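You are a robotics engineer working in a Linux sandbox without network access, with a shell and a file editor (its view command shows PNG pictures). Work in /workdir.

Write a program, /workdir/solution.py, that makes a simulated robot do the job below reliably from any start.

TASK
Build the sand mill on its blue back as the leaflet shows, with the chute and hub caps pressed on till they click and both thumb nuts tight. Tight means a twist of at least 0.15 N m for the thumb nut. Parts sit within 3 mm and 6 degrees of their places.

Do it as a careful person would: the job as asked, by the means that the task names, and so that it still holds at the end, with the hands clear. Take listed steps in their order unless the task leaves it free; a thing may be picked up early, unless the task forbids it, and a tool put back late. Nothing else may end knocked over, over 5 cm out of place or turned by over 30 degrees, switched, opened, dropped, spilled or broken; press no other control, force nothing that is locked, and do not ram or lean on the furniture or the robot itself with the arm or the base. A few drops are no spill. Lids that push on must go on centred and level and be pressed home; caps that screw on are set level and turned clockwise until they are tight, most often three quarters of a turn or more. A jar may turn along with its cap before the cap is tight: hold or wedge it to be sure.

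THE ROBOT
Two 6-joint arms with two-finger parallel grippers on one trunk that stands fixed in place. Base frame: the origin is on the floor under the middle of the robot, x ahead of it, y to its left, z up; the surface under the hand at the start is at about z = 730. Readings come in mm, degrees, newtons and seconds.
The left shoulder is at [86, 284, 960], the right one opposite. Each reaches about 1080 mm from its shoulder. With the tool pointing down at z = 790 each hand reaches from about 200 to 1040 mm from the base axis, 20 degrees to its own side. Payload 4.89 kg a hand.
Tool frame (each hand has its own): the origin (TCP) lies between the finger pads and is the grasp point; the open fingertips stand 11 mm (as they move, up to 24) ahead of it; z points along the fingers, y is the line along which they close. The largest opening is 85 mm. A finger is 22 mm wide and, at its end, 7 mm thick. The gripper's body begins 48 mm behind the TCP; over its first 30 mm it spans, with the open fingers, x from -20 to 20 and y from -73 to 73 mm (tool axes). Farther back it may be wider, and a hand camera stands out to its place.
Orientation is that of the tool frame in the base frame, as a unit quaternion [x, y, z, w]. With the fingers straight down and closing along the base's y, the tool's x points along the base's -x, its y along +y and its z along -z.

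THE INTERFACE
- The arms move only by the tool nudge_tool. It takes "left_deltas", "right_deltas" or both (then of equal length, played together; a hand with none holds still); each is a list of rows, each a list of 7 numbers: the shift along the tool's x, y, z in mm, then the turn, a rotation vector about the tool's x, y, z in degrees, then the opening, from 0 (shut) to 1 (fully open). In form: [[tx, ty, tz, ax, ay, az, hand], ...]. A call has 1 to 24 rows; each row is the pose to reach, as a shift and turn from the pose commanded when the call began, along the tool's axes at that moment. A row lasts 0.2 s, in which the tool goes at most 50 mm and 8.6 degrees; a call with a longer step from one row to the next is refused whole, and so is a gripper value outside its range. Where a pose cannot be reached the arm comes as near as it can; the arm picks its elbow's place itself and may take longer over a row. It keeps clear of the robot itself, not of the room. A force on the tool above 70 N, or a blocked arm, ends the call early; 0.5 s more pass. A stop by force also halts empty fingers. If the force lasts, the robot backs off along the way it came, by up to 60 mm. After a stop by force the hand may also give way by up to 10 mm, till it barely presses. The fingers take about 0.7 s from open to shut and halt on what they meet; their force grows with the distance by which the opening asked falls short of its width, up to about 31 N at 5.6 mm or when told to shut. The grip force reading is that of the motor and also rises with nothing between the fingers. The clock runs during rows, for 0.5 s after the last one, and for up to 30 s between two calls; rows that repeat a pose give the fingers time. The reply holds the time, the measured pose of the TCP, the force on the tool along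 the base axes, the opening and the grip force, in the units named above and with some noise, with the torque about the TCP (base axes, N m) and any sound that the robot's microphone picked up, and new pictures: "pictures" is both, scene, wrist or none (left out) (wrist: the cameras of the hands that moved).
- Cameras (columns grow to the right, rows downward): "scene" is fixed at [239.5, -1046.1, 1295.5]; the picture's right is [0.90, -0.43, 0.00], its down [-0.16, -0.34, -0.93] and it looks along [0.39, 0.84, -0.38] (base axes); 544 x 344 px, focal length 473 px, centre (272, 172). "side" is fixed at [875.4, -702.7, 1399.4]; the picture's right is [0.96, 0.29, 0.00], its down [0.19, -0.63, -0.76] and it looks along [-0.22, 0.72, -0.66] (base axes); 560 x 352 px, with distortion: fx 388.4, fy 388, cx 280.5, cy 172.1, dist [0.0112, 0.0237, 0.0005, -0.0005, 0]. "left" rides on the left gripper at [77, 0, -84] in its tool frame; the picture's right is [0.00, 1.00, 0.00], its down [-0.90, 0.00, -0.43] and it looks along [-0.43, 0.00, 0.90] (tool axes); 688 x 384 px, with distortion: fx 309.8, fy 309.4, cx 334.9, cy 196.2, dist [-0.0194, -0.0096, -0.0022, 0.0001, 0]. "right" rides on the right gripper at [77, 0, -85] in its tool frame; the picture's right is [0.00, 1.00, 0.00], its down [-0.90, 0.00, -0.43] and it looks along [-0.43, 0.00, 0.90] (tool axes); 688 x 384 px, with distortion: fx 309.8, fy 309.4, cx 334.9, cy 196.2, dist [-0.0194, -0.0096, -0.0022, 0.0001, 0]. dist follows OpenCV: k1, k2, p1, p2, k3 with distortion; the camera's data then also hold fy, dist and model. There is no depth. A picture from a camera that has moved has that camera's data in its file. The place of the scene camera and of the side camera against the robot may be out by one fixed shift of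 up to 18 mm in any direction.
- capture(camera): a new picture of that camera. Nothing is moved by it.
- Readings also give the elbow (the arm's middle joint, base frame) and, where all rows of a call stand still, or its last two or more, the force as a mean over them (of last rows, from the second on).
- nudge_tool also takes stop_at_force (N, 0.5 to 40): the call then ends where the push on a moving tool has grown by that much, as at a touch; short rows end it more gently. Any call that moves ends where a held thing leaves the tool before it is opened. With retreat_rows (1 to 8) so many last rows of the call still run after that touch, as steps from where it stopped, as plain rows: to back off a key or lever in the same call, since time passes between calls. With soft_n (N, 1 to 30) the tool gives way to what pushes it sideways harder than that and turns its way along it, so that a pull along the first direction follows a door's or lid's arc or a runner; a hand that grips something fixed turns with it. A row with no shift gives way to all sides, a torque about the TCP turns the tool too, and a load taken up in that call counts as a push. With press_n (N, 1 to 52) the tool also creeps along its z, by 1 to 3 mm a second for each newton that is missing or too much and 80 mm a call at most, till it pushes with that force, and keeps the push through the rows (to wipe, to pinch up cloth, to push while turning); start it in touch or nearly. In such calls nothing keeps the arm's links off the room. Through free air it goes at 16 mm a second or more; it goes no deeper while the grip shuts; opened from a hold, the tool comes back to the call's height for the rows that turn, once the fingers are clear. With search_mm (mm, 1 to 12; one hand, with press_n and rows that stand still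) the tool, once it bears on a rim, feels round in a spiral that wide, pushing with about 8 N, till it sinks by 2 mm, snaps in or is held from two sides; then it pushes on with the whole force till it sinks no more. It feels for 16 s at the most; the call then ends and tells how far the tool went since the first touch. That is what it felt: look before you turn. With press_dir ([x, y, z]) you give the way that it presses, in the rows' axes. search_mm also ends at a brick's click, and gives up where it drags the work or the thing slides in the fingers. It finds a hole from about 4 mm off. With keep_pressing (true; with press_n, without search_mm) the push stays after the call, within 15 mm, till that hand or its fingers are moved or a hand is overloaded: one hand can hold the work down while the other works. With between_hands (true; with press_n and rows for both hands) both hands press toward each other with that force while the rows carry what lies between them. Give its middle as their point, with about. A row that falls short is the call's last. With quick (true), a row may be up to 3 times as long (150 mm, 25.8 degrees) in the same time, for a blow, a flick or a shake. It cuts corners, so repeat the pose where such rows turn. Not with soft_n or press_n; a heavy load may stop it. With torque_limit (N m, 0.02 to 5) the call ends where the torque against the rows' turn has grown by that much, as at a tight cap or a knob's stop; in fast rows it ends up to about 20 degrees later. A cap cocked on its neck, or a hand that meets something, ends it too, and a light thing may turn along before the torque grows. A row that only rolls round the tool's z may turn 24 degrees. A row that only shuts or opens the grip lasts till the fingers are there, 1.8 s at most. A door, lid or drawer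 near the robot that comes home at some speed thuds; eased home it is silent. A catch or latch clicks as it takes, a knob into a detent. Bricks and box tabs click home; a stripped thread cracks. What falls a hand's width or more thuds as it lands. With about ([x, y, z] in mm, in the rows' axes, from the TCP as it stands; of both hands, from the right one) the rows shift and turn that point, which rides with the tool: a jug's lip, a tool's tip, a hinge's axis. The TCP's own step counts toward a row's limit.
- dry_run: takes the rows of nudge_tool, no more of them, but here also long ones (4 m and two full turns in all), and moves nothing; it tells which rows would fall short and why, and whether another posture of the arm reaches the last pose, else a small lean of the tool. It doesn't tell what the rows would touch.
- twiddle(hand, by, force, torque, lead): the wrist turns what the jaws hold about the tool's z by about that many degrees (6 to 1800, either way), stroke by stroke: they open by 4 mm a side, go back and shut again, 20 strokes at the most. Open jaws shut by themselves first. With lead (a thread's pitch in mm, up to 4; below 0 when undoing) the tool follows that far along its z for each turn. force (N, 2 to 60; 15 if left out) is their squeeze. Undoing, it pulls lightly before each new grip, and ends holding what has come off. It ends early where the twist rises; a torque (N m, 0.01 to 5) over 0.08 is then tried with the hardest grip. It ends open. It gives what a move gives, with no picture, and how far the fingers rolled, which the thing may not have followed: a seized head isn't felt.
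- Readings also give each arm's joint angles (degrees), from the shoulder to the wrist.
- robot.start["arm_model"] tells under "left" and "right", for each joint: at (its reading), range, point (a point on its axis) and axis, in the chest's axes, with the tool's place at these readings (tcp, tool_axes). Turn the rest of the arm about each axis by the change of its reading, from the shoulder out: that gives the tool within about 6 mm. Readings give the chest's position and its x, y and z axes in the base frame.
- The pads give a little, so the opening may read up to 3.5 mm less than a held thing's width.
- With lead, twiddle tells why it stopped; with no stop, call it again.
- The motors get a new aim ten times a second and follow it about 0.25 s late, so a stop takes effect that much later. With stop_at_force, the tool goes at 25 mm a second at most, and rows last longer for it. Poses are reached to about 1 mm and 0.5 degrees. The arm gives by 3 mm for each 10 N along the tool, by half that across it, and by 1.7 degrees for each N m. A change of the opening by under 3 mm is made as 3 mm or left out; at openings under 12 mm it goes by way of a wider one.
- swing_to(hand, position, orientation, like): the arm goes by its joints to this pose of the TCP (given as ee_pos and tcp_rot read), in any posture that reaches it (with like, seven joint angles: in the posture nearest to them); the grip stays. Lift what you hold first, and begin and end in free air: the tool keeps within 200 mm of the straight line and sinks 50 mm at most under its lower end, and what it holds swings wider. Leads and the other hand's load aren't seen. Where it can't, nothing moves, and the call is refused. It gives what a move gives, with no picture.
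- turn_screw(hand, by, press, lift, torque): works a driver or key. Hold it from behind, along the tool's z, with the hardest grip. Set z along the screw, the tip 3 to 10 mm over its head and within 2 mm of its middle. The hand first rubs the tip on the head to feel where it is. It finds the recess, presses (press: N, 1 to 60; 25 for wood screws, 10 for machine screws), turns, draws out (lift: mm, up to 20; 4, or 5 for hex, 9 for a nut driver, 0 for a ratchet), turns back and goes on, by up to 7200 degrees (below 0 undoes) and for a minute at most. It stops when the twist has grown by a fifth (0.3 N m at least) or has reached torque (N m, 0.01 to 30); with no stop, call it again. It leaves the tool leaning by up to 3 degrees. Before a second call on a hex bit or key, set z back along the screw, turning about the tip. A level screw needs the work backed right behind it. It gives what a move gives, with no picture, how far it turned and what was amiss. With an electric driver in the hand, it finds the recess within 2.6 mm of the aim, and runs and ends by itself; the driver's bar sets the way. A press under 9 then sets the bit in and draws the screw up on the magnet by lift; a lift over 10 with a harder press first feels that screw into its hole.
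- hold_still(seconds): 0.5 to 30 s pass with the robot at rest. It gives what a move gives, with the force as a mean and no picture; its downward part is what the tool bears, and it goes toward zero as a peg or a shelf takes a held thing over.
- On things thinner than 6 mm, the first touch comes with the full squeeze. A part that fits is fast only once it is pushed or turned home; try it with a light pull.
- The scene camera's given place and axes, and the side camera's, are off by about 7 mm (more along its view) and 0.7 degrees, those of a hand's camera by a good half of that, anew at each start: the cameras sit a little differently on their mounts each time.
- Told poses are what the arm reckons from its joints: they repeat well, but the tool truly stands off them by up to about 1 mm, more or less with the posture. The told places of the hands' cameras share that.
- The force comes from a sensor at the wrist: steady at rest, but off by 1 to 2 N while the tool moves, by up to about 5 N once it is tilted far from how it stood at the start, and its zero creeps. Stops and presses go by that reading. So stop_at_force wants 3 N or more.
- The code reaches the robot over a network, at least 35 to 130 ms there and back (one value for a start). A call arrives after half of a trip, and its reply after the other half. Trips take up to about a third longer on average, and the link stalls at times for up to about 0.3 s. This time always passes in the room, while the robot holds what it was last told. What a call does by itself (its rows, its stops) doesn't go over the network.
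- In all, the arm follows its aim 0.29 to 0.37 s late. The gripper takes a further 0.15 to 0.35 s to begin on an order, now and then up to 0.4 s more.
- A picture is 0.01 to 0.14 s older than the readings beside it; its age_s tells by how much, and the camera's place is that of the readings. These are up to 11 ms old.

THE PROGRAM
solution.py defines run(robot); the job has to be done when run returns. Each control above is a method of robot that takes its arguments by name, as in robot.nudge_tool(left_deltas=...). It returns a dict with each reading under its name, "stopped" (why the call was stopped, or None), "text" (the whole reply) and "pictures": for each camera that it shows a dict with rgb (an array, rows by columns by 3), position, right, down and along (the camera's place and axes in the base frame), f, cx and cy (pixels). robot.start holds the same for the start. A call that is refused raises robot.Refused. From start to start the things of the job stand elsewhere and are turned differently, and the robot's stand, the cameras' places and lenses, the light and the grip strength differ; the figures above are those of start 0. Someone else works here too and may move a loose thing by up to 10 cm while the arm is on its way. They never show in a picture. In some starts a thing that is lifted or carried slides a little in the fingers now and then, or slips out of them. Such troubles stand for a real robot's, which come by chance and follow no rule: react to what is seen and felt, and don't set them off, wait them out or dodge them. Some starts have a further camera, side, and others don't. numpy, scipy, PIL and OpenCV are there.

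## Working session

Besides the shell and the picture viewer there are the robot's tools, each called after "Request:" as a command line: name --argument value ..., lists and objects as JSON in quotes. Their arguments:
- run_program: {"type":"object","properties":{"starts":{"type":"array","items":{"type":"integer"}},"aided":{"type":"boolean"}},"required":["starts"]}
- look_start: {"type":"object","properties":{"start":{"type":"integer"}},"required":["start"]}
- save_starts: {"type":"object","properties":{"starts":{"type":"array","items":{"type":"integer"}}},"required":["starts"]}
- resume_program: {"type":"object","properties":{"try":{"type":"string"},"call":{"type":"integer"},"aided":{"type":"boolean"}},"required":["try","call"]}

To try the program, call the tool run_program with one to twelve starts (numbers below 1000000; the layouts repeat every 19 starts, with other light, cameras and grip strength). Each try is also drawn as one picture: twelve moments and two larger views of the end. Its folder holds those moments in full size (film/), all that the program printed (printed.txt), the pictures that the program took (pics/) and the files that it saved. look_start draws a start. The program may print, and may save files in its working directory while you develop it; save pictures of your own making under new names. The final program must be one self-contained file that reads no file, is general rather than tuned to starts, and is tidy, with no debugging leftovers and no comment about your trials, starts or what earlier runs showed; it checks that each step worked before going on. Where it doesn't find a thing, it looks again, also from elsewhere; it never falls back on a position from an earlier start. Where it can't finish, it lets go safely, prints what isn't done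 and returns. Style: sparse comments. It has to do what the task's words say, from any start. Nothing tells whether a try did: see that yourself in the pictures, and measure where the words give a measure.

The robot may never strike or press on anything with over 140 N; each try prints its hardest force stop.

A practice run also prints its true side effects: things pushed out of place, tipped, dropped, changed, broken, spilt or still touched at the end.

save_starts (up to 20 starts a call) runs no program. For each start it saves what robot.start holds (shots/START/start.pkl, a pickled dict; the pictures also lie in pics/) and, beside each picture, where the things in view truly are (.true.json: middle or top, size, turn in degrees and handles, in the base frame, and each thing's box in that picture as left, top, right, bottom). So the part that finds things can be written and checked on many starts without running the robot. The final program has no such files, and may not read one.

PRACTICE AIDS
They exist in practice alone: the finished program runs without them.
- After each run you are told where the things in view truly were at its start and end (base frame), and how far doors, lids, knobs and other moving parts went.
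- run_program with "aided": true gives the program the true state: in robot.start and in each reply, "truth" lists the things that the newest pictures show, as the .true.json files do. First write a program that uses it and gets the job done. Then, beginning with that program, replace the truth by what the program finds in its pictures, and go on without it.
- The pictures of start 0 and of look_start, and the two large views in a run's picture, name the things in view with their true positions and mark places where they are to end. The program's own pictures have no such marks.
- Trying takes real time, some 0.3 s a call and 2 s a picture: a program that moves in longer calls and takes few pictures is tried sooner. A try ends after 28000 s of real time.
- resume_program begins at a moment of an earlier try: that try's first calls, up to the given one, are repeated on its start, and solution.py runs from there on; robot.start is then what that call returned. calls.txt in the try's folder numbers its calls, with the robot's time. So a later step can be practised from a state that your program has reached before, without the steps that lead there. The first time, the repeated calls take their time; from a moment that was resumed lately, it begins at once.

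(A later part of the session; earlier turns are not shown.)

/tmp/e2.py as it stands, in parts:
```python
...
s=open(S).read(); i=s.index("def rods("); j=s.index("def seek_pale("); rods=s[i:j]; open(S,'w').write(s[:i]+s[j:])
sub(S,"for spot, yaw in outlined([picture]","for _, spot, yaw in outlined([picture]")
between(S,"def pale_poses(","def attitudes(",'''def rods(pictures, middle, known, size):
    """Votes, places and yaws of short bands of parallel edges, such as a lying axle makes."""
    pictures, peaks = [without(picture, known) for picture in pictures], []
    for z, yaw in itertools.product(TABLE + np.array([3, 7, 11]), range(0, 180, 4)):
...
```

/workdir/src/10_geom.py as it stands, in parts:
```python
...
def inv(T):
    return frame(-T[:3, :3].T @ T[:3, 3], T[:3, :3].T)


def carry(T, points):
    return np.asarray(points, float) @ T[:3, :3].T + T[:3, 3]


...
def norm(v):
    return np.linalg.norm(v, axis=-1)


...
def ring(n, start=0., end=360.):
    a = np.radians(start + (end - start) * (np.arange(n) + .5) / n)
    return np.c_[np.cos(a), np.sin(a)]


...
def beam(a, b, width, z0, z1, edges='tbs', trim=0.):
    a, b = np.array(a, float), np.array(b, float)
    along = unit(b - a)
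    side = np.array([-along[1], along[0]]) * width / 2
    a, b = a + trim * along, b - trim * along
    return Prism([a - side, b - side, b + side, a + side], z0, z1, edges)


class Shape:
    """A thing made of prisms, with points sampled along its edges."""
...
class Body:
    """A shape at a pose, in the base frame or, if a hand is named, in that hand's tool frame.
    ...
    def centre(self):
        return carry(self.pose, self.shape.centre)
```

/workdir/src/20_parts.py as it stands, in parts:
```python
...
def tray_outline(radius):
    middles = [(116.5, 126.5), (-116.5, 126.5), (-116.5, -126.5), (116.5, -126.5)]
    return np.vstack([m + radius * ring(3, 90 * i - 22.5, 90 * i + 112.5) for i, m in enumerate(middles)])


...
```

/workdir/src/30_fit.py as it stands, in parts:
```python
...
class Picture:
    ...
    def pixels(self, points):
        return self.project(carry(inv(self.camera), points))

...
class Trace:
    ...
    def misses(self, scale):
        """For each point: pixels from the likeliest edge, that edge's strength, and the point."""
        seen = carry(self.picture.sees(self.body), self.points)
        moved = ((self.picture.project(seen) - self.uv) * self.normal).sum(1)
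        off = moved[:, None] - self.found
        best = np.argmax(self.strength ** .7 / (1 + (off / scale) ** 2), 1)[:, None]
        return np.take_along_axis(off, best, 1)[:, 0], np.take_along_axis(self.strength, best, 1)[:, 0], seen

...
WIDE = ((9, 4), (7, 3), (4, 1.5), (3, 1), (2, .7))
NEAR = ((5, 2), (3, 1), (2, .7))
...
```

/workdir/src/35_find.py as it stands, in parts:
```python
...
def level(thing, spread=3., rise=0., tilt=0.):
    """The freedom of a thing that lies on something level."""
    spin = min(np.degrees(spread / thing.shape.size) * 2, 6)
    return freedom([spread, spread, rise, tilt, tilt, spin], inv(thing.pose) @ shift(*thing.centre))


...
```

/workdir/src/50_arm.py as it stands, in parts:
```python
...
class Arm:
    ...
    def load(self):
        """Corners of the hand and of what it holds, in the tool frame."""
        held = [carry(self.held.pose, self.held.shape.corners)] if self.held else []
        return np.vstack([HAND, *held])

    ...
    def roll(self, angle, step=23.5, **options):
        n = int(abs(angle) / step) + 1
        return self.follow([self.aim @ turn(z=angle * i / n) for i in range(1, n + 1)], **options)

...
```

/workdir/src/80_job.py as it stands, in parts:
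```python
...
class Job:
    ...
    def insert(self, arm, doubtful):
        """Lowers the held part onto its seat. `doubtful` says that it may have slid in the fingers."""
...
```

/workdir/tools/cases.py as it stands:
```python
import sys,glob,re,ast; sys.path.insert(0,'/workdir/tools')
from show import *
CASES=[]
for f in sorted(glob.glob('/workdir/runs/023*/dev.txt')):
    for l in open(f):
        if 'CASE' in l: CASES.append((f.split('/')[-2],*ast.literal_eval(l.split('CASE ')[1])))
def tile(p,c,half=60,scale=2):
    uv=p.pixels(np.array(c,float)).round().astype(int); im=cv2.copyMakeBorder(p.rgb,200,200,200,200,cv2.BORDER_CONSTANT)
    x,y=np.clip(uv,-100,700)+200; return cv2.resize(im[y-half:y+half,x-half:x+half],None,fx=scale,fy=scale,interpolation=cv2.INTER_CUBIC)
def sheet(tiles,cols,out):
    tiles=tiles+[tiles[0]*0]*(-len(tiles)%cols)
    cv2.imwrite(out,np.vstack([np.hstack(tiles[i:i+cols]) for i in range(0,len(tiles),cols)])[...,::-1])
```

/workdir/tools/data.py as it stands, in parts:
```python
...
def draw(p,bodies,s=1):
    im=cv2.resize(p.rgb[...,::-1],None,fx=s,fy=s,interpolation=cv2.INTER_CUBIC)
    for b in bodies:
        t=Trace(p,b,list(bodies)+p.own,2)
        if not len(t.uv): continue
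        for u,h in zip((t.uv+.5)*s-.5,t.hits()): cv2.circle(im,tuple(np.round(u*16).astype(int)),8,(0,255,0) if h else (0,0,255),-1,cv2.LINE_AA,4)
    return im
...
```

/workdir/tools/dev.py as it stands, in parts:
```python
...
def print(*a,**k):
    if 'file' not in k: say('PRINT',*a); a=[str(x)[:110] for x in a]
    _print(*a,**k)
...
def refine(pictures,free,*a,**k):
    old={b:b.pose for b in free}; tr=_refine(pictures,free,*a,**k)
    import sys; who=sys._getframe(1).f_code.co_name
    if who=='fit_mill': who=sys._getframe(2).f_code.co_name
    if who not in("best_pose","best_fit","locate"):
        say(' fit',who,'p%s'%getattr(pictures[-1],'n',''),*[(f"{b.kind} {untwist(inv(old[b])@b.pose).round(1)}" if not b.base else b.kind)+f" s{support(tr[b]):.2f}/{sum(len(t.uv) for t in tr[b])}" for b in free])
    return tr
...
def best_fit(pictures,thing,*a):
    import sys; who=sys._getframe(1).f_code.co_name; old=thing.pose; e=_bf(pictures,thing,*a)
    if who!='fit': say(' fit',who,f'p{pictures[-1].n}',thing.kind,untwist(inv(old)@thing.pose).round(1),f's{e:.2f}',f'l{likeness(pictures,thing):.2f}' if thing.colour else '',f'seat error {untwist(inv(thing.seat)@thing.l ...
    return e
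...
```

View /workdir/v/s.png

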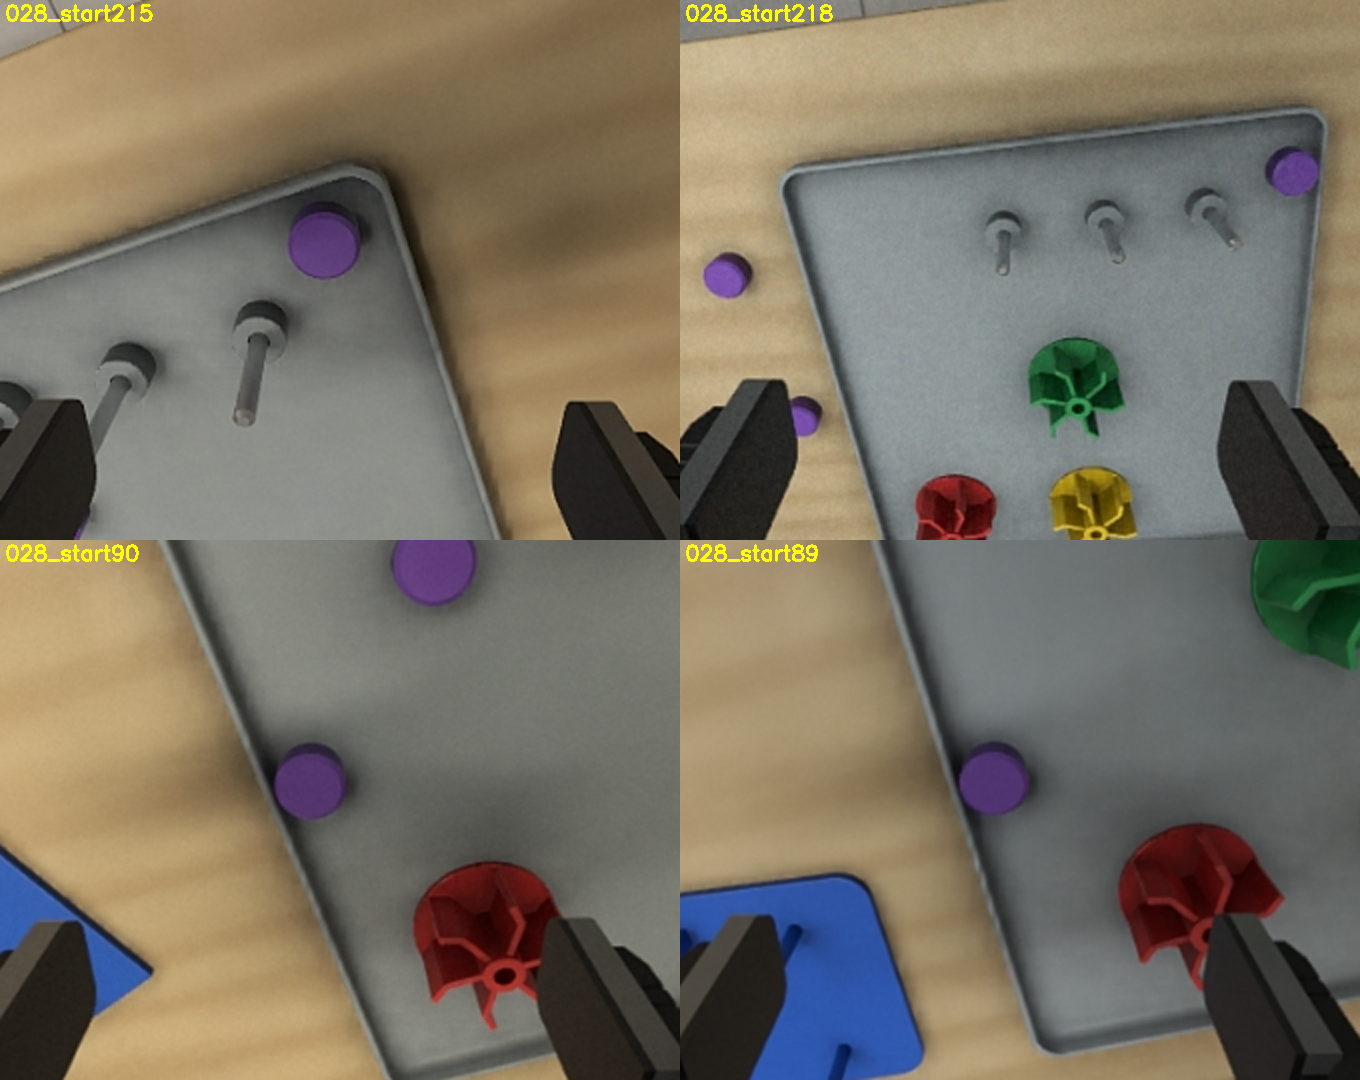

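```bash
cd /workdir && cat src/30_fit.py; sed -n 95,230p src/10_geom.py
```

```text
# Seeing: shapes are fitted to the edges in the hands' pictures.

class Picture:
    def __init__(self, shot, hand=None, tool=None, opening=None):
        self.rgb, self.hand, self.tool, self.opening = shot['rgb'], hand, tool, opening
        axes = Rotation.from_matrix(np.array([shot['right'], shot['down'], shot['along']]).T)
        self.told = frame(shot['position'], axes.as_matrix())
        self.f = np.array([shot['f'], shot.get('fy', shot['f'])])
        self.middle = np.array([shot['cx'], shot['cy']])
        self.dist = np.array(shot.get('dist', np.zeros(5)), float)
        self.size = np.array(self.rgb.shape[1::-1])
        self.mount = np.eye(4)
        self.own, self.masks = [], None
        smooth = cv2.GaussianBlur(self.rgb.astype(np.float32), (0, 0), .6)
        self.slopes = [cv2.Scharr(smooth, -1, *d, scale=1 / 32) for d in ((1, 0), (0, 1))]
        self.burnt = cv2.erode(smooth.min(2), np.ones((5, 5))) > 247
        self.grain = max(.7, float(np.median(norm(self.slopes[0][::3, ::3]))))

    @property
    def camera(self):
        return self.tool @ self.mount if self.hand else self.told

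    def sees(self, body):
        """The body's pose in the camera's frame."""
        return inv(self.mount if body.hand else self.camera) @ body.pose

    def project(self, points):
        x, y = (points[..., i] / np.maximum(points[..., 2], 1) for i in (0, 1))
        k1, k2, p1, p2, k3 = self.dist
        r2 = np.minimum(x * x + y * y, 2.5)
        k = 1 + r2 * (k1 + r2 * (k2 + r2 * k3))
        bent = [x * k + 2 * p1 * x * y + p2 * (r2 + 2 * x * x), y * k + p1 * (r2 + 2 * y * y) + 2 * p2 * x * y]
        return np.stack(bent, -1) * self.f + self.middle

    def pixels(self, points):
        return self.project(carry(inv(self.camera), points))

    def inside(self, uv, border=4):
        return ((uv > border) & (uv < self.size - 1 - border)).all(-1)

    def on_level(self, uv, z):
        K = np.array([[self.f[0], 0, self.middle[0]], [0, self.f[1], self.middle[1]], [0, 0, 1]])
        xy = cv2.undistortPoints(np.array(uv, float).reshape(-1, 1, 2), K, self.dist).reshape(-1, 2)
        rays, eye = at_height(xy, 1) @ self.camera[:3, :3].T, self.camera[:3, 3]
        return eye + rays * ((z - eye[2]) / np.minimum(rays[:, 2], -1e-3))[:, None]

    def sample(self, image, uv):
        grid = uv.reshape(-1, uv.shape[-2], 2).astype(np.float32)
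        out = cv2.remap(image, grid, None, cv2.INTER_LINEAR, borderMode=cv2.BORDER_REPLICATE)
        return out.reshape(uv.shape[:-1] + image.shape[2:])


class Trace:
    """The visible edge points of one body in one picture, and the picture's edges near them."""

    def __init__(self, picture, body, others, reach):
        self.picture, self.body = picture, body
        T = picture.sees(body)
        eye = inv(T)[:3, 3]
        points, tangents = body.shape.edges(eye)
        seen = carry(T, points)
        keep = body.shape.bare & (seen[:, 2] > 20) & picture.inside(picture.project(seen))
        keep[keep] = ~body.shape.hides(points[keep], eye, -.12)
        for other in others:
            if other is not body and other.hand in (None, picture.hand) and keep.any():
                back = inv(picture.sees(other))
                margin = (.5 if body.hand else 1.) if other.hand else -.12
                keep[keep] = ~other.shape.hides(carry(back, seen[keep]), back[:3, 3], margin)
        uv = picture.project(seen)
        along = picture.project(carry(T, points + tangents)) - uv
        keep &= norm(along) > .15 * picture.f[0] / np.maximum(seen[:, 2], 1)
        self.fewest = .6 * keep.sum()
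        keep[keep] = ~picture.burnt[tuple(uv[keep].astype(int).T[::-1])]
        self.points, self.uv, along = points[keep], uv[keep], along[keep]
        self.weight = np.minimum(norm(along) / 2, 1)
        along = unit(along)
        self.normal = np.c_[-along[:, 1], along[:, 0]]
        self.found, self.strength = np.zeros((0, 3)), np.zeros((0, 3))
        if len(self.uv):
            self.mark_crowded()
            self.search(along, reach)

    def mark_crowded(self):
        """Edges that run close beside another are found less exactly."""
        i, j = cKDTree(self.uv).query_pairs(3.2, output_type='ndarray').T
        apart = abs(((self.uv[i] - self.uv[j]) * self.normal[i]).sum(1))
        close = (apart > .7) & (abs((self.normal[i] * self.normal[j]).sum(1)) > .9)
        self.weight[np.r_[i[close], j[close]]] *= .25

    def search(self, along, reach):
        steps = np.arange(-reach - 1, reach + 1.1, .5)
        grid = (self.uv[:, None, None] + steps[:, None] * self.normal[:, None, None]
                + np.array([-1.2, 0, 1.2])[:, None, None] * along[:, None, None])
        grid = grid.reshape(len(self.uv), -1, 2)
        slope = sum(self.picture.sample(image, grid) * n[:, None, None]
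                    for image, n in zip(self.picture.slopes, self.normal.T))
        g = norm(slope.reshape(len(self.uv), 3, len(steps), 3).mean(1)) / self.picture.grain
        before, here, after = g[:, :-4], g[:, 2:-2], g[:, 4:]
        peaks = np.where((here >= g[:, 1:-3]) & (here > g[:, 3:-1]) & (here > 2), here, 0)
        curve = np.minimum(before - 2 * here + after, -1e-6)
        place = steps[2:-2] + np.clip((before - after) / (2 * curve), -.5, .5)
        best = np.argsort(-peaks, 1)[:, :3]
        self.found = np.take_along_axis(place, best, 1)
        self.strength = np.take_along_axis(peaks, best, 1)

    def misses(self, scale):
        """For each point: pixels from the likeliest edge, that edge's strength, and the point."""
        seen = carry(self.picture.sees(self.body), self.points)
        moved = ((self.picture.project(seen) - self.uv) * self.normal).sum(1)
        off = moved[:, None] - self.found
        best = np.argmax(self.strength ** .7 / (1 + (off / scale) ** 2), 1)[:, None]
        return np.take_along_axis(off, best, 1)[:, 0], np.take_along_axis(self.strength, best, 1)[:, 0], seen

    def equations(self, scale):
        """Misses, weights, and how the misses change as the body or the camera moves."""
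        miss, strength, seen = self.misses(2 * scale)
        weight = self.weight * strength ** 2 / (strength ** 2 + 36) / (1 + (miss / scale) ** 2) ** 2
        n = self.normal * self.picture.f / seen[:, 2:]
        pull = np.c_[n, -(n * seen[:, :2]).sum(1) / seen[:, 2]]
        own = pull @ self.picture.sees(self.body)[:3, :3]
        by_body = np.c_[own, np.radians(np.cross(self.points, own))]
        return miss, weight, by_body, -np.c_[pull, np.radians(np.cross(seen, pull))]

    def hits(self):
        miss, strength, _ = self.misses(1.)
        return (abs(miss) < 1) & (strength > 2.5)


def freedom(spread, about=np.eye(4)):
    """A body's likely errors (3 shifts, 3 turns), given along the axes of a frame within the body."""
    R, p = about[:3, :3], about[:3, 3]
    lever = np.radians(np.cross(p, R.T).T)
    return np.block([[R, lever], [np.zeros((3, 3)), R]]) * np.array(spread, float)


WIDE = ((9, 4), (7, 3), (4, 1.5), (3, 1), (2, .7))
NEAR = ((5, 2), (3, 1), (2, .7))


def refine(pictures, free, scenery=(), steps=NEAR, mount=None):
    """Moves the bodies in `free` (body: its freedom) onto the pictures' edges; returns their traces.

    With `mount`, a freedom too, the camera's place on the hand is fitted as well."""
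    bodies = list(free)
    blocks = [free[b] for b in bodies]
    if mount is not None:
        blocks += [mount] + [freedom([.2] * 3 + [.05] * 3)] * len(pictures)
    x = np.zeros(6 * len(blocks))
    everything = bodies + [b for b in scenery if b not in free]
    for reach, scale in steps:
        traces = [(i, j, Trace(p, b, everything + p.own, reach))
                  for i, b in enumerate(bodies) for j, p in enumerate(pictures)]
        traces = [(i, j, t) for i, j, t in traces if len(t.uv)]
        for _ in range(3):
            H, g = np.eye(len(x)), x.copy()
            for i, j, trace in traces:
                miss, weight, by_body, by_camera = trace.equations(scale)
                used = {i: by_body}
                if bodies[i].base in free:
                    used[bodies.index(bodies[i].base)] = by_body @ freedom([1] * 6, inv(bodies[i].local))
                if mount is not None:
                    used.update({len(bodies): by_camera, len(bodies) + 1 + j: by_camera})
                J = np.hstack([used[k] @ blocks[k] for k in used])
                columns = np.concatenate([np.arange(6 * k, 6 * k + 6) for k in used])
                H[np.ix_(columns, columns)] += J.T @ (J * weight[:, None])
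                g[columns] += J.T @ (weight * miss)
            step = -np.linalg.solve(H, g)
            x += step
            moves = [twist(block @ s) for block, s in zip(blocks, step.reshape(-1, 6))]
            for body, move in zip(bodies, moves):
                body.pose = body.pose @ move
            for picture, move in zip(pictures, moves[len(bodies) + 1:]):
                picture.mount = picture.mount @ moves[len(bodies)]
                picture.tool = picture.tool @ picture.mount @ move @ inv(picture.mount)
    return {b: [t for i, _, t in traces if bodies[i] is b] for b in bodies}


def support(traces, least=12):
    """The share of a body's visible edge points that lie on edges of the pictures."""
    hits = np.concatenate([t.hits() for t in traces] + [np.zeros(0)])
    return hits.sum() / max(len(hits), least, sum(t.fewest for t in traces))

        normals = np.c_[along[:, 1], -along[:, 0]]
        if normals[0] @ (self.outline[0] - self.middle) < 0:
            normals = -normals
        self.normals = np.vstack([at_height(normals, 0), UP, -UP])
        self.limits = np.r_[(normals * self.outline).sum(1), z1, -z0]
        self.corners = np.vstack([at_height(self.outline, z0), at_height(self.outline, z1)])
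        self.centre = self.corners.mean(0)
        self.size = norm(self.corners - self.centre).max()

    def gap(self, points):
        return (points @ self.normals.T - self.limits).max(1)

    def blocks(self, points, eye, margin):
        """Whether the solid, grown by margin, lies between each point and the eye."""
        room = self.limits + margin - points @ self.normals.T
        rate = (eye - points) @ self.normals.T
        t = room / np.where(abs(rate) < 1e-9, 1e-9, rate)
        leave = np.where(rate > -1e-9, t, 1).min(1)
        return np.where(rate > -1e-9, 0, t).max(1) < np.minimum(leave, 1)

    def rim(self, spacing):
        """Points round the outline, with tangents and outward normals."""
        if self.radius:
            out = ring(max(12, int(2 * np.pi * self.radius / spacing)))
            return self.middle + self.radius * out, np.c_[-out[:, 1], out[:, 0]], out
        rows = []
        for a, b, out in zip(self.outline, np.roll(self.outline, -1, 0), self.normals):
            n = max(1, int(norm(b - a) / spacing - .37))
            rows += [[*(a + (b - a) * (i + 1) / (n + 1)), *unit(b - a), *out[:2]] for i in range(n)]
        return np.hsplit(np.array(rows), 3)

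    def skin(self, spacing):
        xy = np.vstack([self.rim(spacing)[0], self.outline[:0 if self.radius else None]])
        heights = np.linspace(self.z0, self.z1, int((self.z1 - self.z0) / spacing / 1.5) + 2)
        return np.vstack([at_height(xy, z) for z in heights])


def cylinder(x, y, r, z0, z1, edges='tbs', bore=None):
    return Prism(np.array([x, y]) + r * ring(20), z0, z1, edges, r, bore)


def box(x0, x1, y0, y1, z0, z1, edges='tbs'):
    return Prism([(x0, y0), (x1, y0), (x1, y1), (x0, y1)], z0, z1, edges)


def beam(a, b, width, z0, z1, edges='tbs', trim=0.):
    a, b = np.array(a, float), np.array(b, float)
    along = unit(b - a)
    side = np.array([-along[1], along[0]]) * width / 2
    a, b = a + trim * along, b - trim * along
    return Prism([a - side, b - side, b + side, a + side], z0, z1, edges)


class Shape:
    """A thing made of prisms, with points sampled along its edges."""

    def __init__(self, solids, spacing=1.5):
        self.solids = solids
        fixed, rounded = [], [np.zeros((0, 4))]
        for s in solids:
            xy, along, out = s.rim(spacing)
            for key, z, up in (('t', s.z1, 1), ('b', s.z0, -1)):
                if key in s.edges:
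                    fixed.append(np.c_[at_height(xy, z), at_height(along, 0), at_height(xy + .4 * out, z - .3 * up)])
                if s.bore:
                    hole = at_height(s.middle + s.bore * ring(16), z)
                    fixed.append(np.c_[hole, at_height(ring(16, 90, 450), 0), hole + up * UP])
            n = int((s.z1 - s.z0) / spacing - .37)
            if 's' not in s.edges or n < 2:
                continue
            zs = np.linspace(s.z0, s.z1, n + 2)[1:-1]
            if s.radius:
                rounded.append(np.c_[np.tile(s.middle, (n, 1)), zs, np.full(n, s.radius)])
                continue
            sides = s.normals[:-2]
            for corner, a, b in zip(s.outline, sides, np.roll(sides, 1, 0)):
                if a @ b < .85:
                    points = at_height(np.tile(corner, (n, 1)), zs)
                    fixed.append(np.c_[points, np.tile(UP, (n, 1)), points + .4 * (a + b)])
        fixed = np.vstack(fixed or [np.zeros((0, 9))])
        self.points, self.tangents = fixed[:, :3], fixed[:, 3:6]
        self.rounded = np.vstack(rounded)
        self.bare = np.r_[self.gap(fixed[:, 6:]) > 0, np.ones(2 * len(self.rounded), bool)]
        self.corners = np.vstack([s.corners for s in solids])
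        self.low, self.high = self.corners.min(0), self.corners.max(0)
        self.centre = (self.low + self.high) / 2
        self.size = norm(self.corners - self.centre).max()
        self.splits = np.cumsum([len(s.corners) for s in solids])[:-1]
        self.skin = np.vstack([s.skin(2 * spacing) for s in solids])

    def gap(self, points):
        return np.min([s.gap(points) for s in self.solids], 0)

    def edges(self, eye):
        """Edge points and their directions, with the cylinders' outlines as seen from the eye."""
        axis, r = self.rounded[:, :3], self.rounded[:, 3:]
        to_eye = eye[:2] - axis[:, :2]
        ahead = unit(to_eye)
        k = np.minimum(r / norm(to_eye)[:, None], 1)
        side = np.c_[-ahead[:, 1], ahead[:, 0]] * np.sqrt(1 - k * k)
        outlines = [axis + at_height(r * (k * ahead + sign * side), 0) for sign in (1, -1)]
        return (np.vstack([self.points, *outlines]),
                np.vstack([self.tangents, np.tile(UP, (2 * len(axis), 1))]))

    def hides(self, points, eye, margin):
        hidden = np.zeros(len(points), bool)
        rays = unit(points - eye)
        if not (norm(np.cross(rays, self.centre - eye)) < self.size + abs(margin)).any():
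            return hidden
        for s in self.solids:
            near = np.flatnonzero(~hidden & (norm(np.cross(rays, s.centre - eye)) < s.size + abs(margin)))
            if len(near):
                hidden[near] = s.blocks(points[near], eye, margin)
        return hidden


class Body:
    """A shape at a pose, in the base frame or, if a hand is named, in that hand's tool frame.

    It rides along with its `base`, if it has one."""

    def __init__(self, shape, pose, hand=None):
        self.shape, self.local, self.hand, self.base = shape, pose, hand, None

    @property
    def pose(self):
        return self.base.pose @ self.local if self.base else self.local

    @pose.setter
    def pose(self, pose):
        self.local = inv(self.base.pose) @ pose if self.base else pose

    @property
    def centre(self):
        return carry(self.pose, self.shape.centre)
```

```bash
cd /workdir && cat tools/data.py | head -40; grep -n "def level" -A6 src/*.py; grep -n "def best_fit" -A14 src/35_find.py; head -c 1500 runs/028_start215/truth.txt; grep -o "[a-z_]*tray\[[^]]*\]y[-0-9]*" runs/028_start215/truth.txt | sort | uniq -c
```

```text
import sys,pickle,json,glob; sys.path.insert(0,'/workdir'); sys.path.insert(0,'/workdir/tools')
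import numpy as np, cv2
np.set_printoptions(suppress=True,linewidth=220,precision=2)
src=''.join(open(f).read() for f in sorted(glob.glob('/workdir/src/*.py')))
exec(compile(src,'src','exec'))
OFF={'sand mill back':('back',0,0),'cross bar':('bar',10,9),'sand chute':('chute',-3.3,8.2),'sand hopper':('hopper',0,-9),'mill foot':('foot',0,3.5),'thumb nut':('nut',0,0),'hub cap':('cap',0,0),'steel axle':('axle',0,0),'wheel':('wheel',0,0)}
def true_bodies(T):
    out=[]
    for t in T:
        k=OFF.get(t['name'],OFF['wheel'] if 'paddle' in t['name'] else None)
        if k:
            b=Body(SHAPES[k[0]],flat(*t['centre'][:2],t['foot_top_z'][0]+(k[0]=='bar'),t['yaw'])@shift(k[1],k[2])); b.kind=k[0]; b.name=t['name']
            b.label=t['name'].split()[0] if k[0]=='wheel' else k[0]; out.append(b)
    return out
def things(s):
    out=[]
    for f in glob.glob(f'/workdir/shots/{s%19}/pics/*.true.json'):
        for t in json.load(open(f))['things']:
            if not any(t['name']==u['name'] and norm(np.subtract(t['centre'],u['centre']))<3 for u in out): out.append(t)
    return out
def pics_of(replies):
    out=[]; mounts={}
    for o in replies:
        for h,shot in (o.get('pictures') or {}).items():
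            if h in HANDS:
                tool=frame(o[h+'_ee_pos'],Rotation.from_quat(o[h+'_tcp_rot']).as_matrix())
                p=Picture(shot,h,tool,o[h+'_gripper_width']); p.mount=mounts.setdefault(h,inv(tool)@p.told)
                p.own=[Body(fingers(p.opening),np.eye(4),h)]
            else: p=Picture(shot)
            p.name=h; out.append(p)
    return out
def start_pics(s): return pics_of([pickle.load(open(f'/workdir/shots/{s}/start.pkl','rb'))])
def run_pics(run): return pics_of([o for n,k,o in pickle.load(open(f'/workdir/runs/{run}/log.pkl','rb'))])
def draw(p,bodies,s=1):
    im=cv2.resize(p.rgb[...,::-1],None,fx=s,fy=s,interpolation=cv2.INTER_CUBIC)
    for b in bodies:
        t=Trace(p,b,list(bodies)+p.own,2)
        if not len(t.uv): continue
        for u,h in zip((t.uv+.5)*s-.5,t.hits()): cv2.circle(im,tuple(np.round(u*16).astype(int)),8,(0,255,0) if h else (0,0,255),-1,cv2.LINE_AA,4)
    return im
src/35_find.py:108:def level(thing, spread=3., rise=0., tilt=0.):
src/35_find.py-109-    """The freedom of a thing that lies on something level."""
src/35_find.py-110-    spin = min(np.degrees(spread / thing.shape.size) * 2, 6)
src/35_find.py-111-    return freedom([spread, spread, rise, tilt, tilt, spin], inv(thing.pose) @ shift(*thing.centre))
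src/35_find.py-112-
src/35_find.py-113-
src/35_find.py-114-def patches(picture, colour):
269:def best_fit(pictures, thing, poses, free, scenery, steps=NEAR):
270-    """Fits the thing's edges, setting out from each of the poses; keeps the best fit and returns its support."""
271-    results = []
272-    for thing.pose in poses:
273-        results.append((support(refine(pictures, {thing: free}, scenery, steps)[thing]), thing.pose))
274-    edges, thing.pose = max(results, key=lambda r: r[0])
275-    return edges
276-
277-
278-# Finding a part that has fallen, and may lie any way up.
279-
280-def strays(picture, kind, colour, known):
281-    """Points on the patches of a colour that the known things leave unexplained."""
282-    shown, open_view = colours(picture, colour)
283-    same = [t for t in known if t.colour == colour and not t.hand or t.kind == 'leaflet']
p1 sand_mill_back[769.0,95.0,762.0]y109t0 cross_bar[751.0,-143.0,748.0]y-85t2 steel_axle[673.0,441.0,760.0]y-90t0 red_paddle_wheel[1002.0,478.0,745.0]y-88t0 steel_axle[673.0,391.0,760.0]y-90t0 yellow_paddle_wheel[854.0,466.0,749.0]y133t0 steel_axle[673.0,341.0,760.0]y-90t0 green_paddle_wheel[830.0,384.0,749.0]y-15t0 sand_hopper[842.0,-258.0,754.0]y-85t0 mill_foot[771.0,-260.0,754.0]y-85t0 hub_cap[649.0,472.0,740.0]y-157t0 hub_cap[774.0,258.0,740.0]y-123t0 hub_cap[727.0,332.0,740.0]y44t0 sand_chute[711.0,-302.0,751.0]y-85t0 thumb_nut[674.0,-220.0,741.0]y81t0 thumb_nut[665.0,-295.0,741.0]y-85t0
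p2 sand_mill_back[769.0,95.0,762.0]y109t0 cross_bar[751.0,-143.0,748.0]y-85t2 steel_axle[673.0,441.0,760.0]y-90t0 red_paddle_wheel[1002.0,478.0,745.0]y-88t0 steel_axle[673.0,391.0,760.0]y-90t0 yellow_paddle_wheel[854.0,466.0,749.0]y133t0 steel_axle[673.0,341.0,760.0]y-90t0 green_paddle_wheel[830.0,384.0,749.0]y-15t0 sand_hopper[842.0,-258.0,754.0]y-85t0 mill_foot[771.0,-260.0,754.0]y-85t0 hub_cap[649.0,472.0,740.0]y-157t0 hub_cap[774.0,258.0,740.0]y-123t0 hub_cap[727.0,332.0,740.0]y44t0 sand_chute[711.0,-302.0,751.0]y-85t0 thumb_nut[674.0,-220.0,741.0]y81t0 thumb_nut[665.0,-295.0,741.0]y-85t0
p3 sand_mill_back[769.0,95.0,762.0]y109t0 cross_bar[751.0,-143.0,748.0]y-85t2 steel_axle[673.0,441.0,760.0]y-90t0 red_paddle_wheel[1002.0,478.0,745.0]y-88t0 steel_axle[673.0,391.0,760.0]y-90t0 yellow_paddle_wheel[854.0,466.0,749.0]y133t0 steel_axle[673.0,341.0,760.0]y-90t0 green_paddle_wheel[830.0,3
```

```bash
cd /workdir && cat > /tmp/r.py <<'E'
import sys; sys.path.insert(0,'/workdir/tools')
from offline import *
def walls(outer,thick,top=14):
    o=tray_outline(outer-thick/2); return Shape([beam(a,b,thick,4,top,'t') for a,b in zip(o,np.roll(o,-1,0))],2)
ims=[]
for run,n in (('028_start215',17),('028_start218',18),('028_start90',17),('028_start89',19),('028_start218',19),('028_start90',18)):
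    p,T=load(run,n); cap=min([t for t in T if t.kind=='cap'],key=lambda t:norm(t.centre-p.tool[:3,3])); tray=min([t for t in T if t.kind=='tray'],key=lambda t:norm(t.centre-cap.centre))
    sc=[t for t in T if t.kind not in('tray','rails')]
    best_fit([p],cap,[cap.pose],level(cap,3),sc,WIDE[1:])
    print(run,n,'cap in tray',(np.array([129.5,139.5])-abs(carry(inv(tray.pose),cap.centre)[:2])).round(1),end=' | ')
    for th in (2,2.5,3,3.5,4):
        b=Body(walls(13,th),tray.pose); e=best_fit([p],b,[tray.pose],level(b,3),sc,WIDE[1:])
        print(th,f'{e:.2f}',(np.array([129.5,139.5])-th-abs(carry(inv(b.pose),cap.centre)[:2])).round(1),end=' ')
        if th==3: keep=b
    print()
    S=4; im=draw(p,[keep,cap],S); u=(p.pixels(cap.centre[None])[0]*S).astype(int); im=cv2.copyMakeBorder(im,300,300,300,300,0)[u[1]+50:u[1]+550,u[0]+50:u[0]+550]; ims.append(im)
cv2.imwrite('/workdir/v/s.png',tile(ims,3))
E
python3 /tmp/r.py
```

```text
028_start215 17 cap in tray [23.3 21.1] | 2 0.91 [21.6 19. ] 2.5 0.90 [21.4 18.7] 3 0.68 [21.3 18.6] 3.5 0.52 [21.4 18.8] 4 0.78 [19.7 17.1] 
028_start218 18 cap in tray [14.1 31.2] | 2 0.56 [10.6 29.6] 2.5 0.54 [10.3 29.8] 3 0.59 [ 9.8 29.8] 3.5 0.52 [ 9.1 28.3] 4 0.67 [ 8.8 25.3] 
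028_start90 17 cap in tray [ 13.  138.3] | 2 0.83 [ 12.4 136.4] 2.5 0.55 [ 10.9 136.2] 3 0.61 [  9.3 135.5] 3.5 0.73 [  8.8 134. ] 4 0.75 [  8.4 133.4] 
028_start89 19 cap in tray [ 12.2 121.4] | 2 0.59 [ 10.1 121.6] 2.5 0.61 [  9.5 121.6] 3 0.61 [  8.9 118.8] 3.5 0.66 [  8.5 118.2] 4 0.68 [  8.1 117.7] 
028_start218 19 cap in tray [26.1 39.6] | 2 0.96 [21.7 37.5] 2.5 0.96 [21.5 37.4] 3 0.87 [21.4 37.5] 3.5 0.55 [21.5 37.5] 4 0.53 [21.6 37.5] 
028_start90 18 cap in tray [ 31.4 138. ] | 2 0.93 [ 30.7 135.2] 2.5 0.71 [ 28.1 134.5] 3 0.63 [ 27.6 134.2] 3.5 0.43 [ 27.1 134.6] 4 0.44 [ 26.6 134.7] Traceback (most recent call last):
  File "/tmp/r.py", line 17, in <module>
    cv2.imwrite('/workdir/v/s.png',tile(ims,3))
                                   ~~~~^^^^^^^
  File "/workdir/tools/cases.py", line 8, in tile
    uv=p.pixels(np.array(c,float)).round().astype(int); im=cv2.copyMakeBorder(p.rgb,200,200,200,200,cv2.BORDER_CONSTANT)
       ^^^^^^^^
AttributeError: 'list' object has no attribute 'pixels'
```

View /workdir/v/s.png

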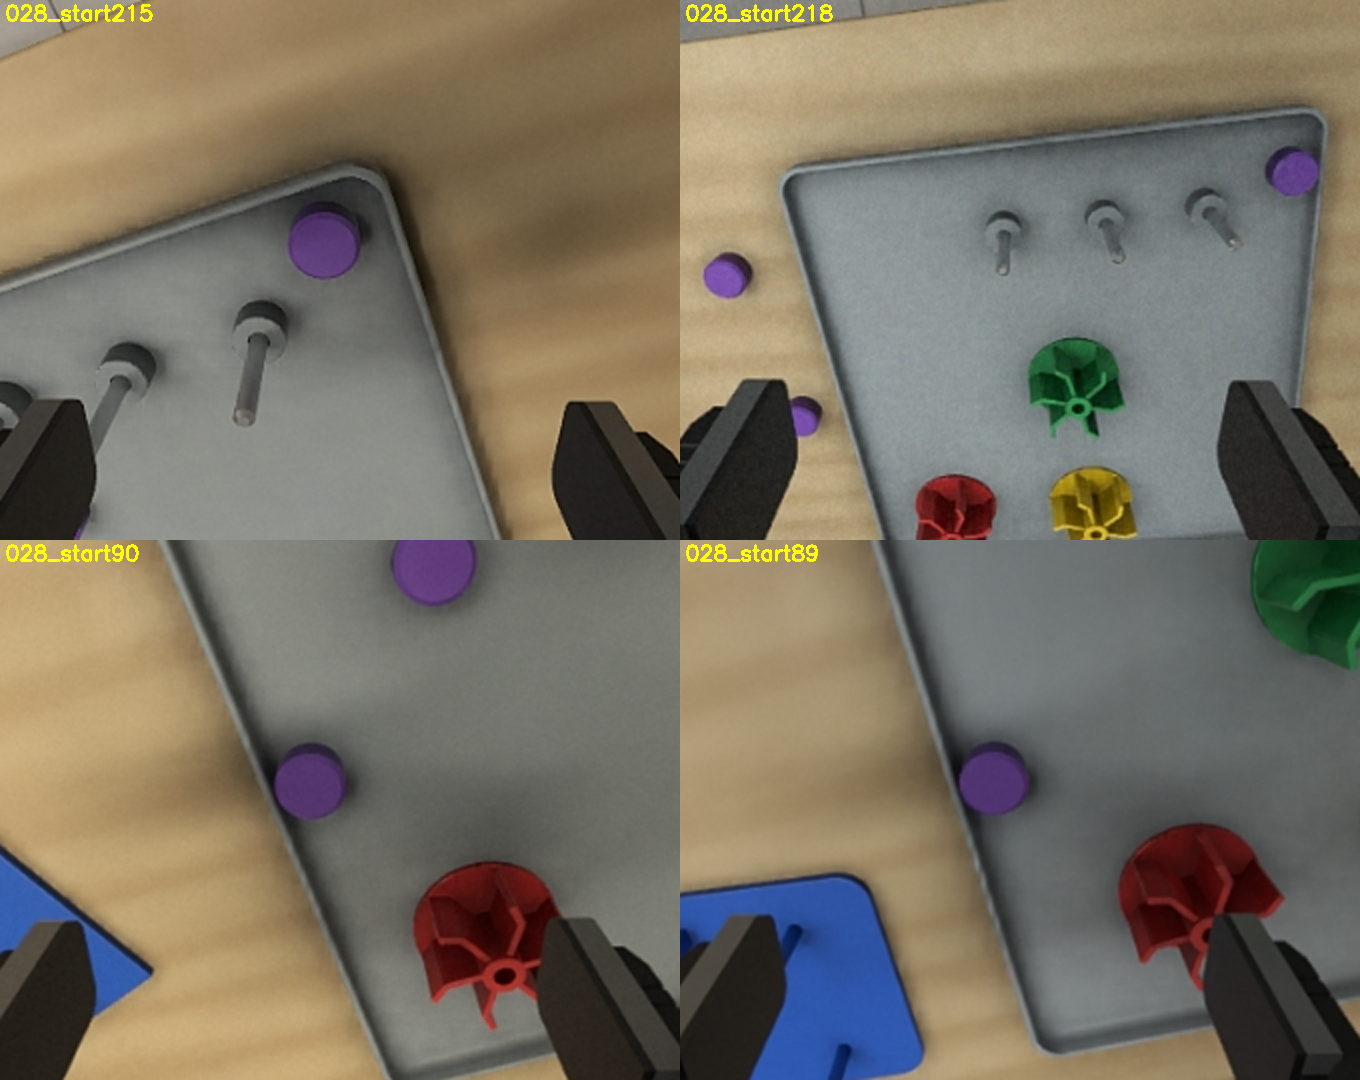

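```bash
cd /workdir && cat > /tmp/r.py <<'E'
import sys; sys.path.insert(0,'/workdir/tools')
from offline import *
def outline(hx,hy,r):
    middles = [(hx-r,hy-r), (r-hx,hy-r), (r-hx,r-hy), (hx-r,r-hy)]
    return np.vstack([m + r * ring(3, 90 * i - 22.5, 90 * i + 112.5) for i, m in enumerate(middles)])
def walls(hx,hy,r,thick,top):
    o=outline(hx-thick/2,hy-thick/2,r); return Shape([beam(a,b,thick,4,top,'t') for a,b in zip(o,np.roll(o,-1,0))],4)
print(tray_outline(13).max(0))
data=[]
for run,ns in (('028_start215',(13,14,17,18,19)),('028_start218',(13,14,17,18,19)),('028_start90',(13,14,17,18))):
    ps=[load(run,n) for n in ns]; T=ps[2][1]; ps=[p for p,_ in ps if p.hand=='left']; tray=max([t for t in T if t.kind=='tray'],key=lambda t:t.centre[1])
    data.append((ps,tray,[t for t in T if t.kind not in('tray','rails')]))
def score(x):
    s=walls(*x); out=[]
    for ps,tray,sc in data:
        b=Body(s,tray.pose); tr=refine(ps,{b:level(b,3)},sc,NEAR)[b]
        out.append(np.mean(np.concatenate([np.exp(-t.misses(1.)[0]**2/.5)*(t.misses(1.)[1]>2.5) for t in tr])))
    return np.mean(out)
x=np.array([129.5,139.5,12,2,14.]); best=score(x)
for it in range(3):
    for i,st in enumerate((.5,.5,2,.3,.5)):
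        for sg in (1,-1):
            while True:
                y=x.copy(); y[i]+=sg*st; s=score(y)
                if s<=best: break
                x,best=y,s
    print(x,best,flush=True)
E
timeout 550 python3 /tmp/r.py
```

```text
[129.5 139.5]Traceback (most recent call last):
  File "/tmp/r.py", line 11, in <module>
    ps=[load(run,n) for n in ns]; T=ps[2][1]; ps=[p for p,_ in ps if p.hand=='left']; tray=max([t for t in T if t.kind=='tray'],key=lambda t:t.centre[1])
                                                                                           ~~~^^^^^^^^^^^^^^^^^^^^^^^^^^^^^^^^^^^^^^^^^^^^^^^^^^^^^^^^^^^
ValueError: max() iterable argument is empty
```

```bash
cd /workdir && sed -i 's/T=ps\[2\]\[1\]/T=ps[-1][1]/' /tmp/r.py && timeout 550 python3 /tmp/r.py
```

```text
[129.5 139.5]
[129.5 139.5  10.    2.3  14. ] 0.637226604386694
[129.5 139.5  10.    2.3  14. ] 0.637226604386694
[129.5 139.5  10.    2.3  14. ] 0.637226604386694
```

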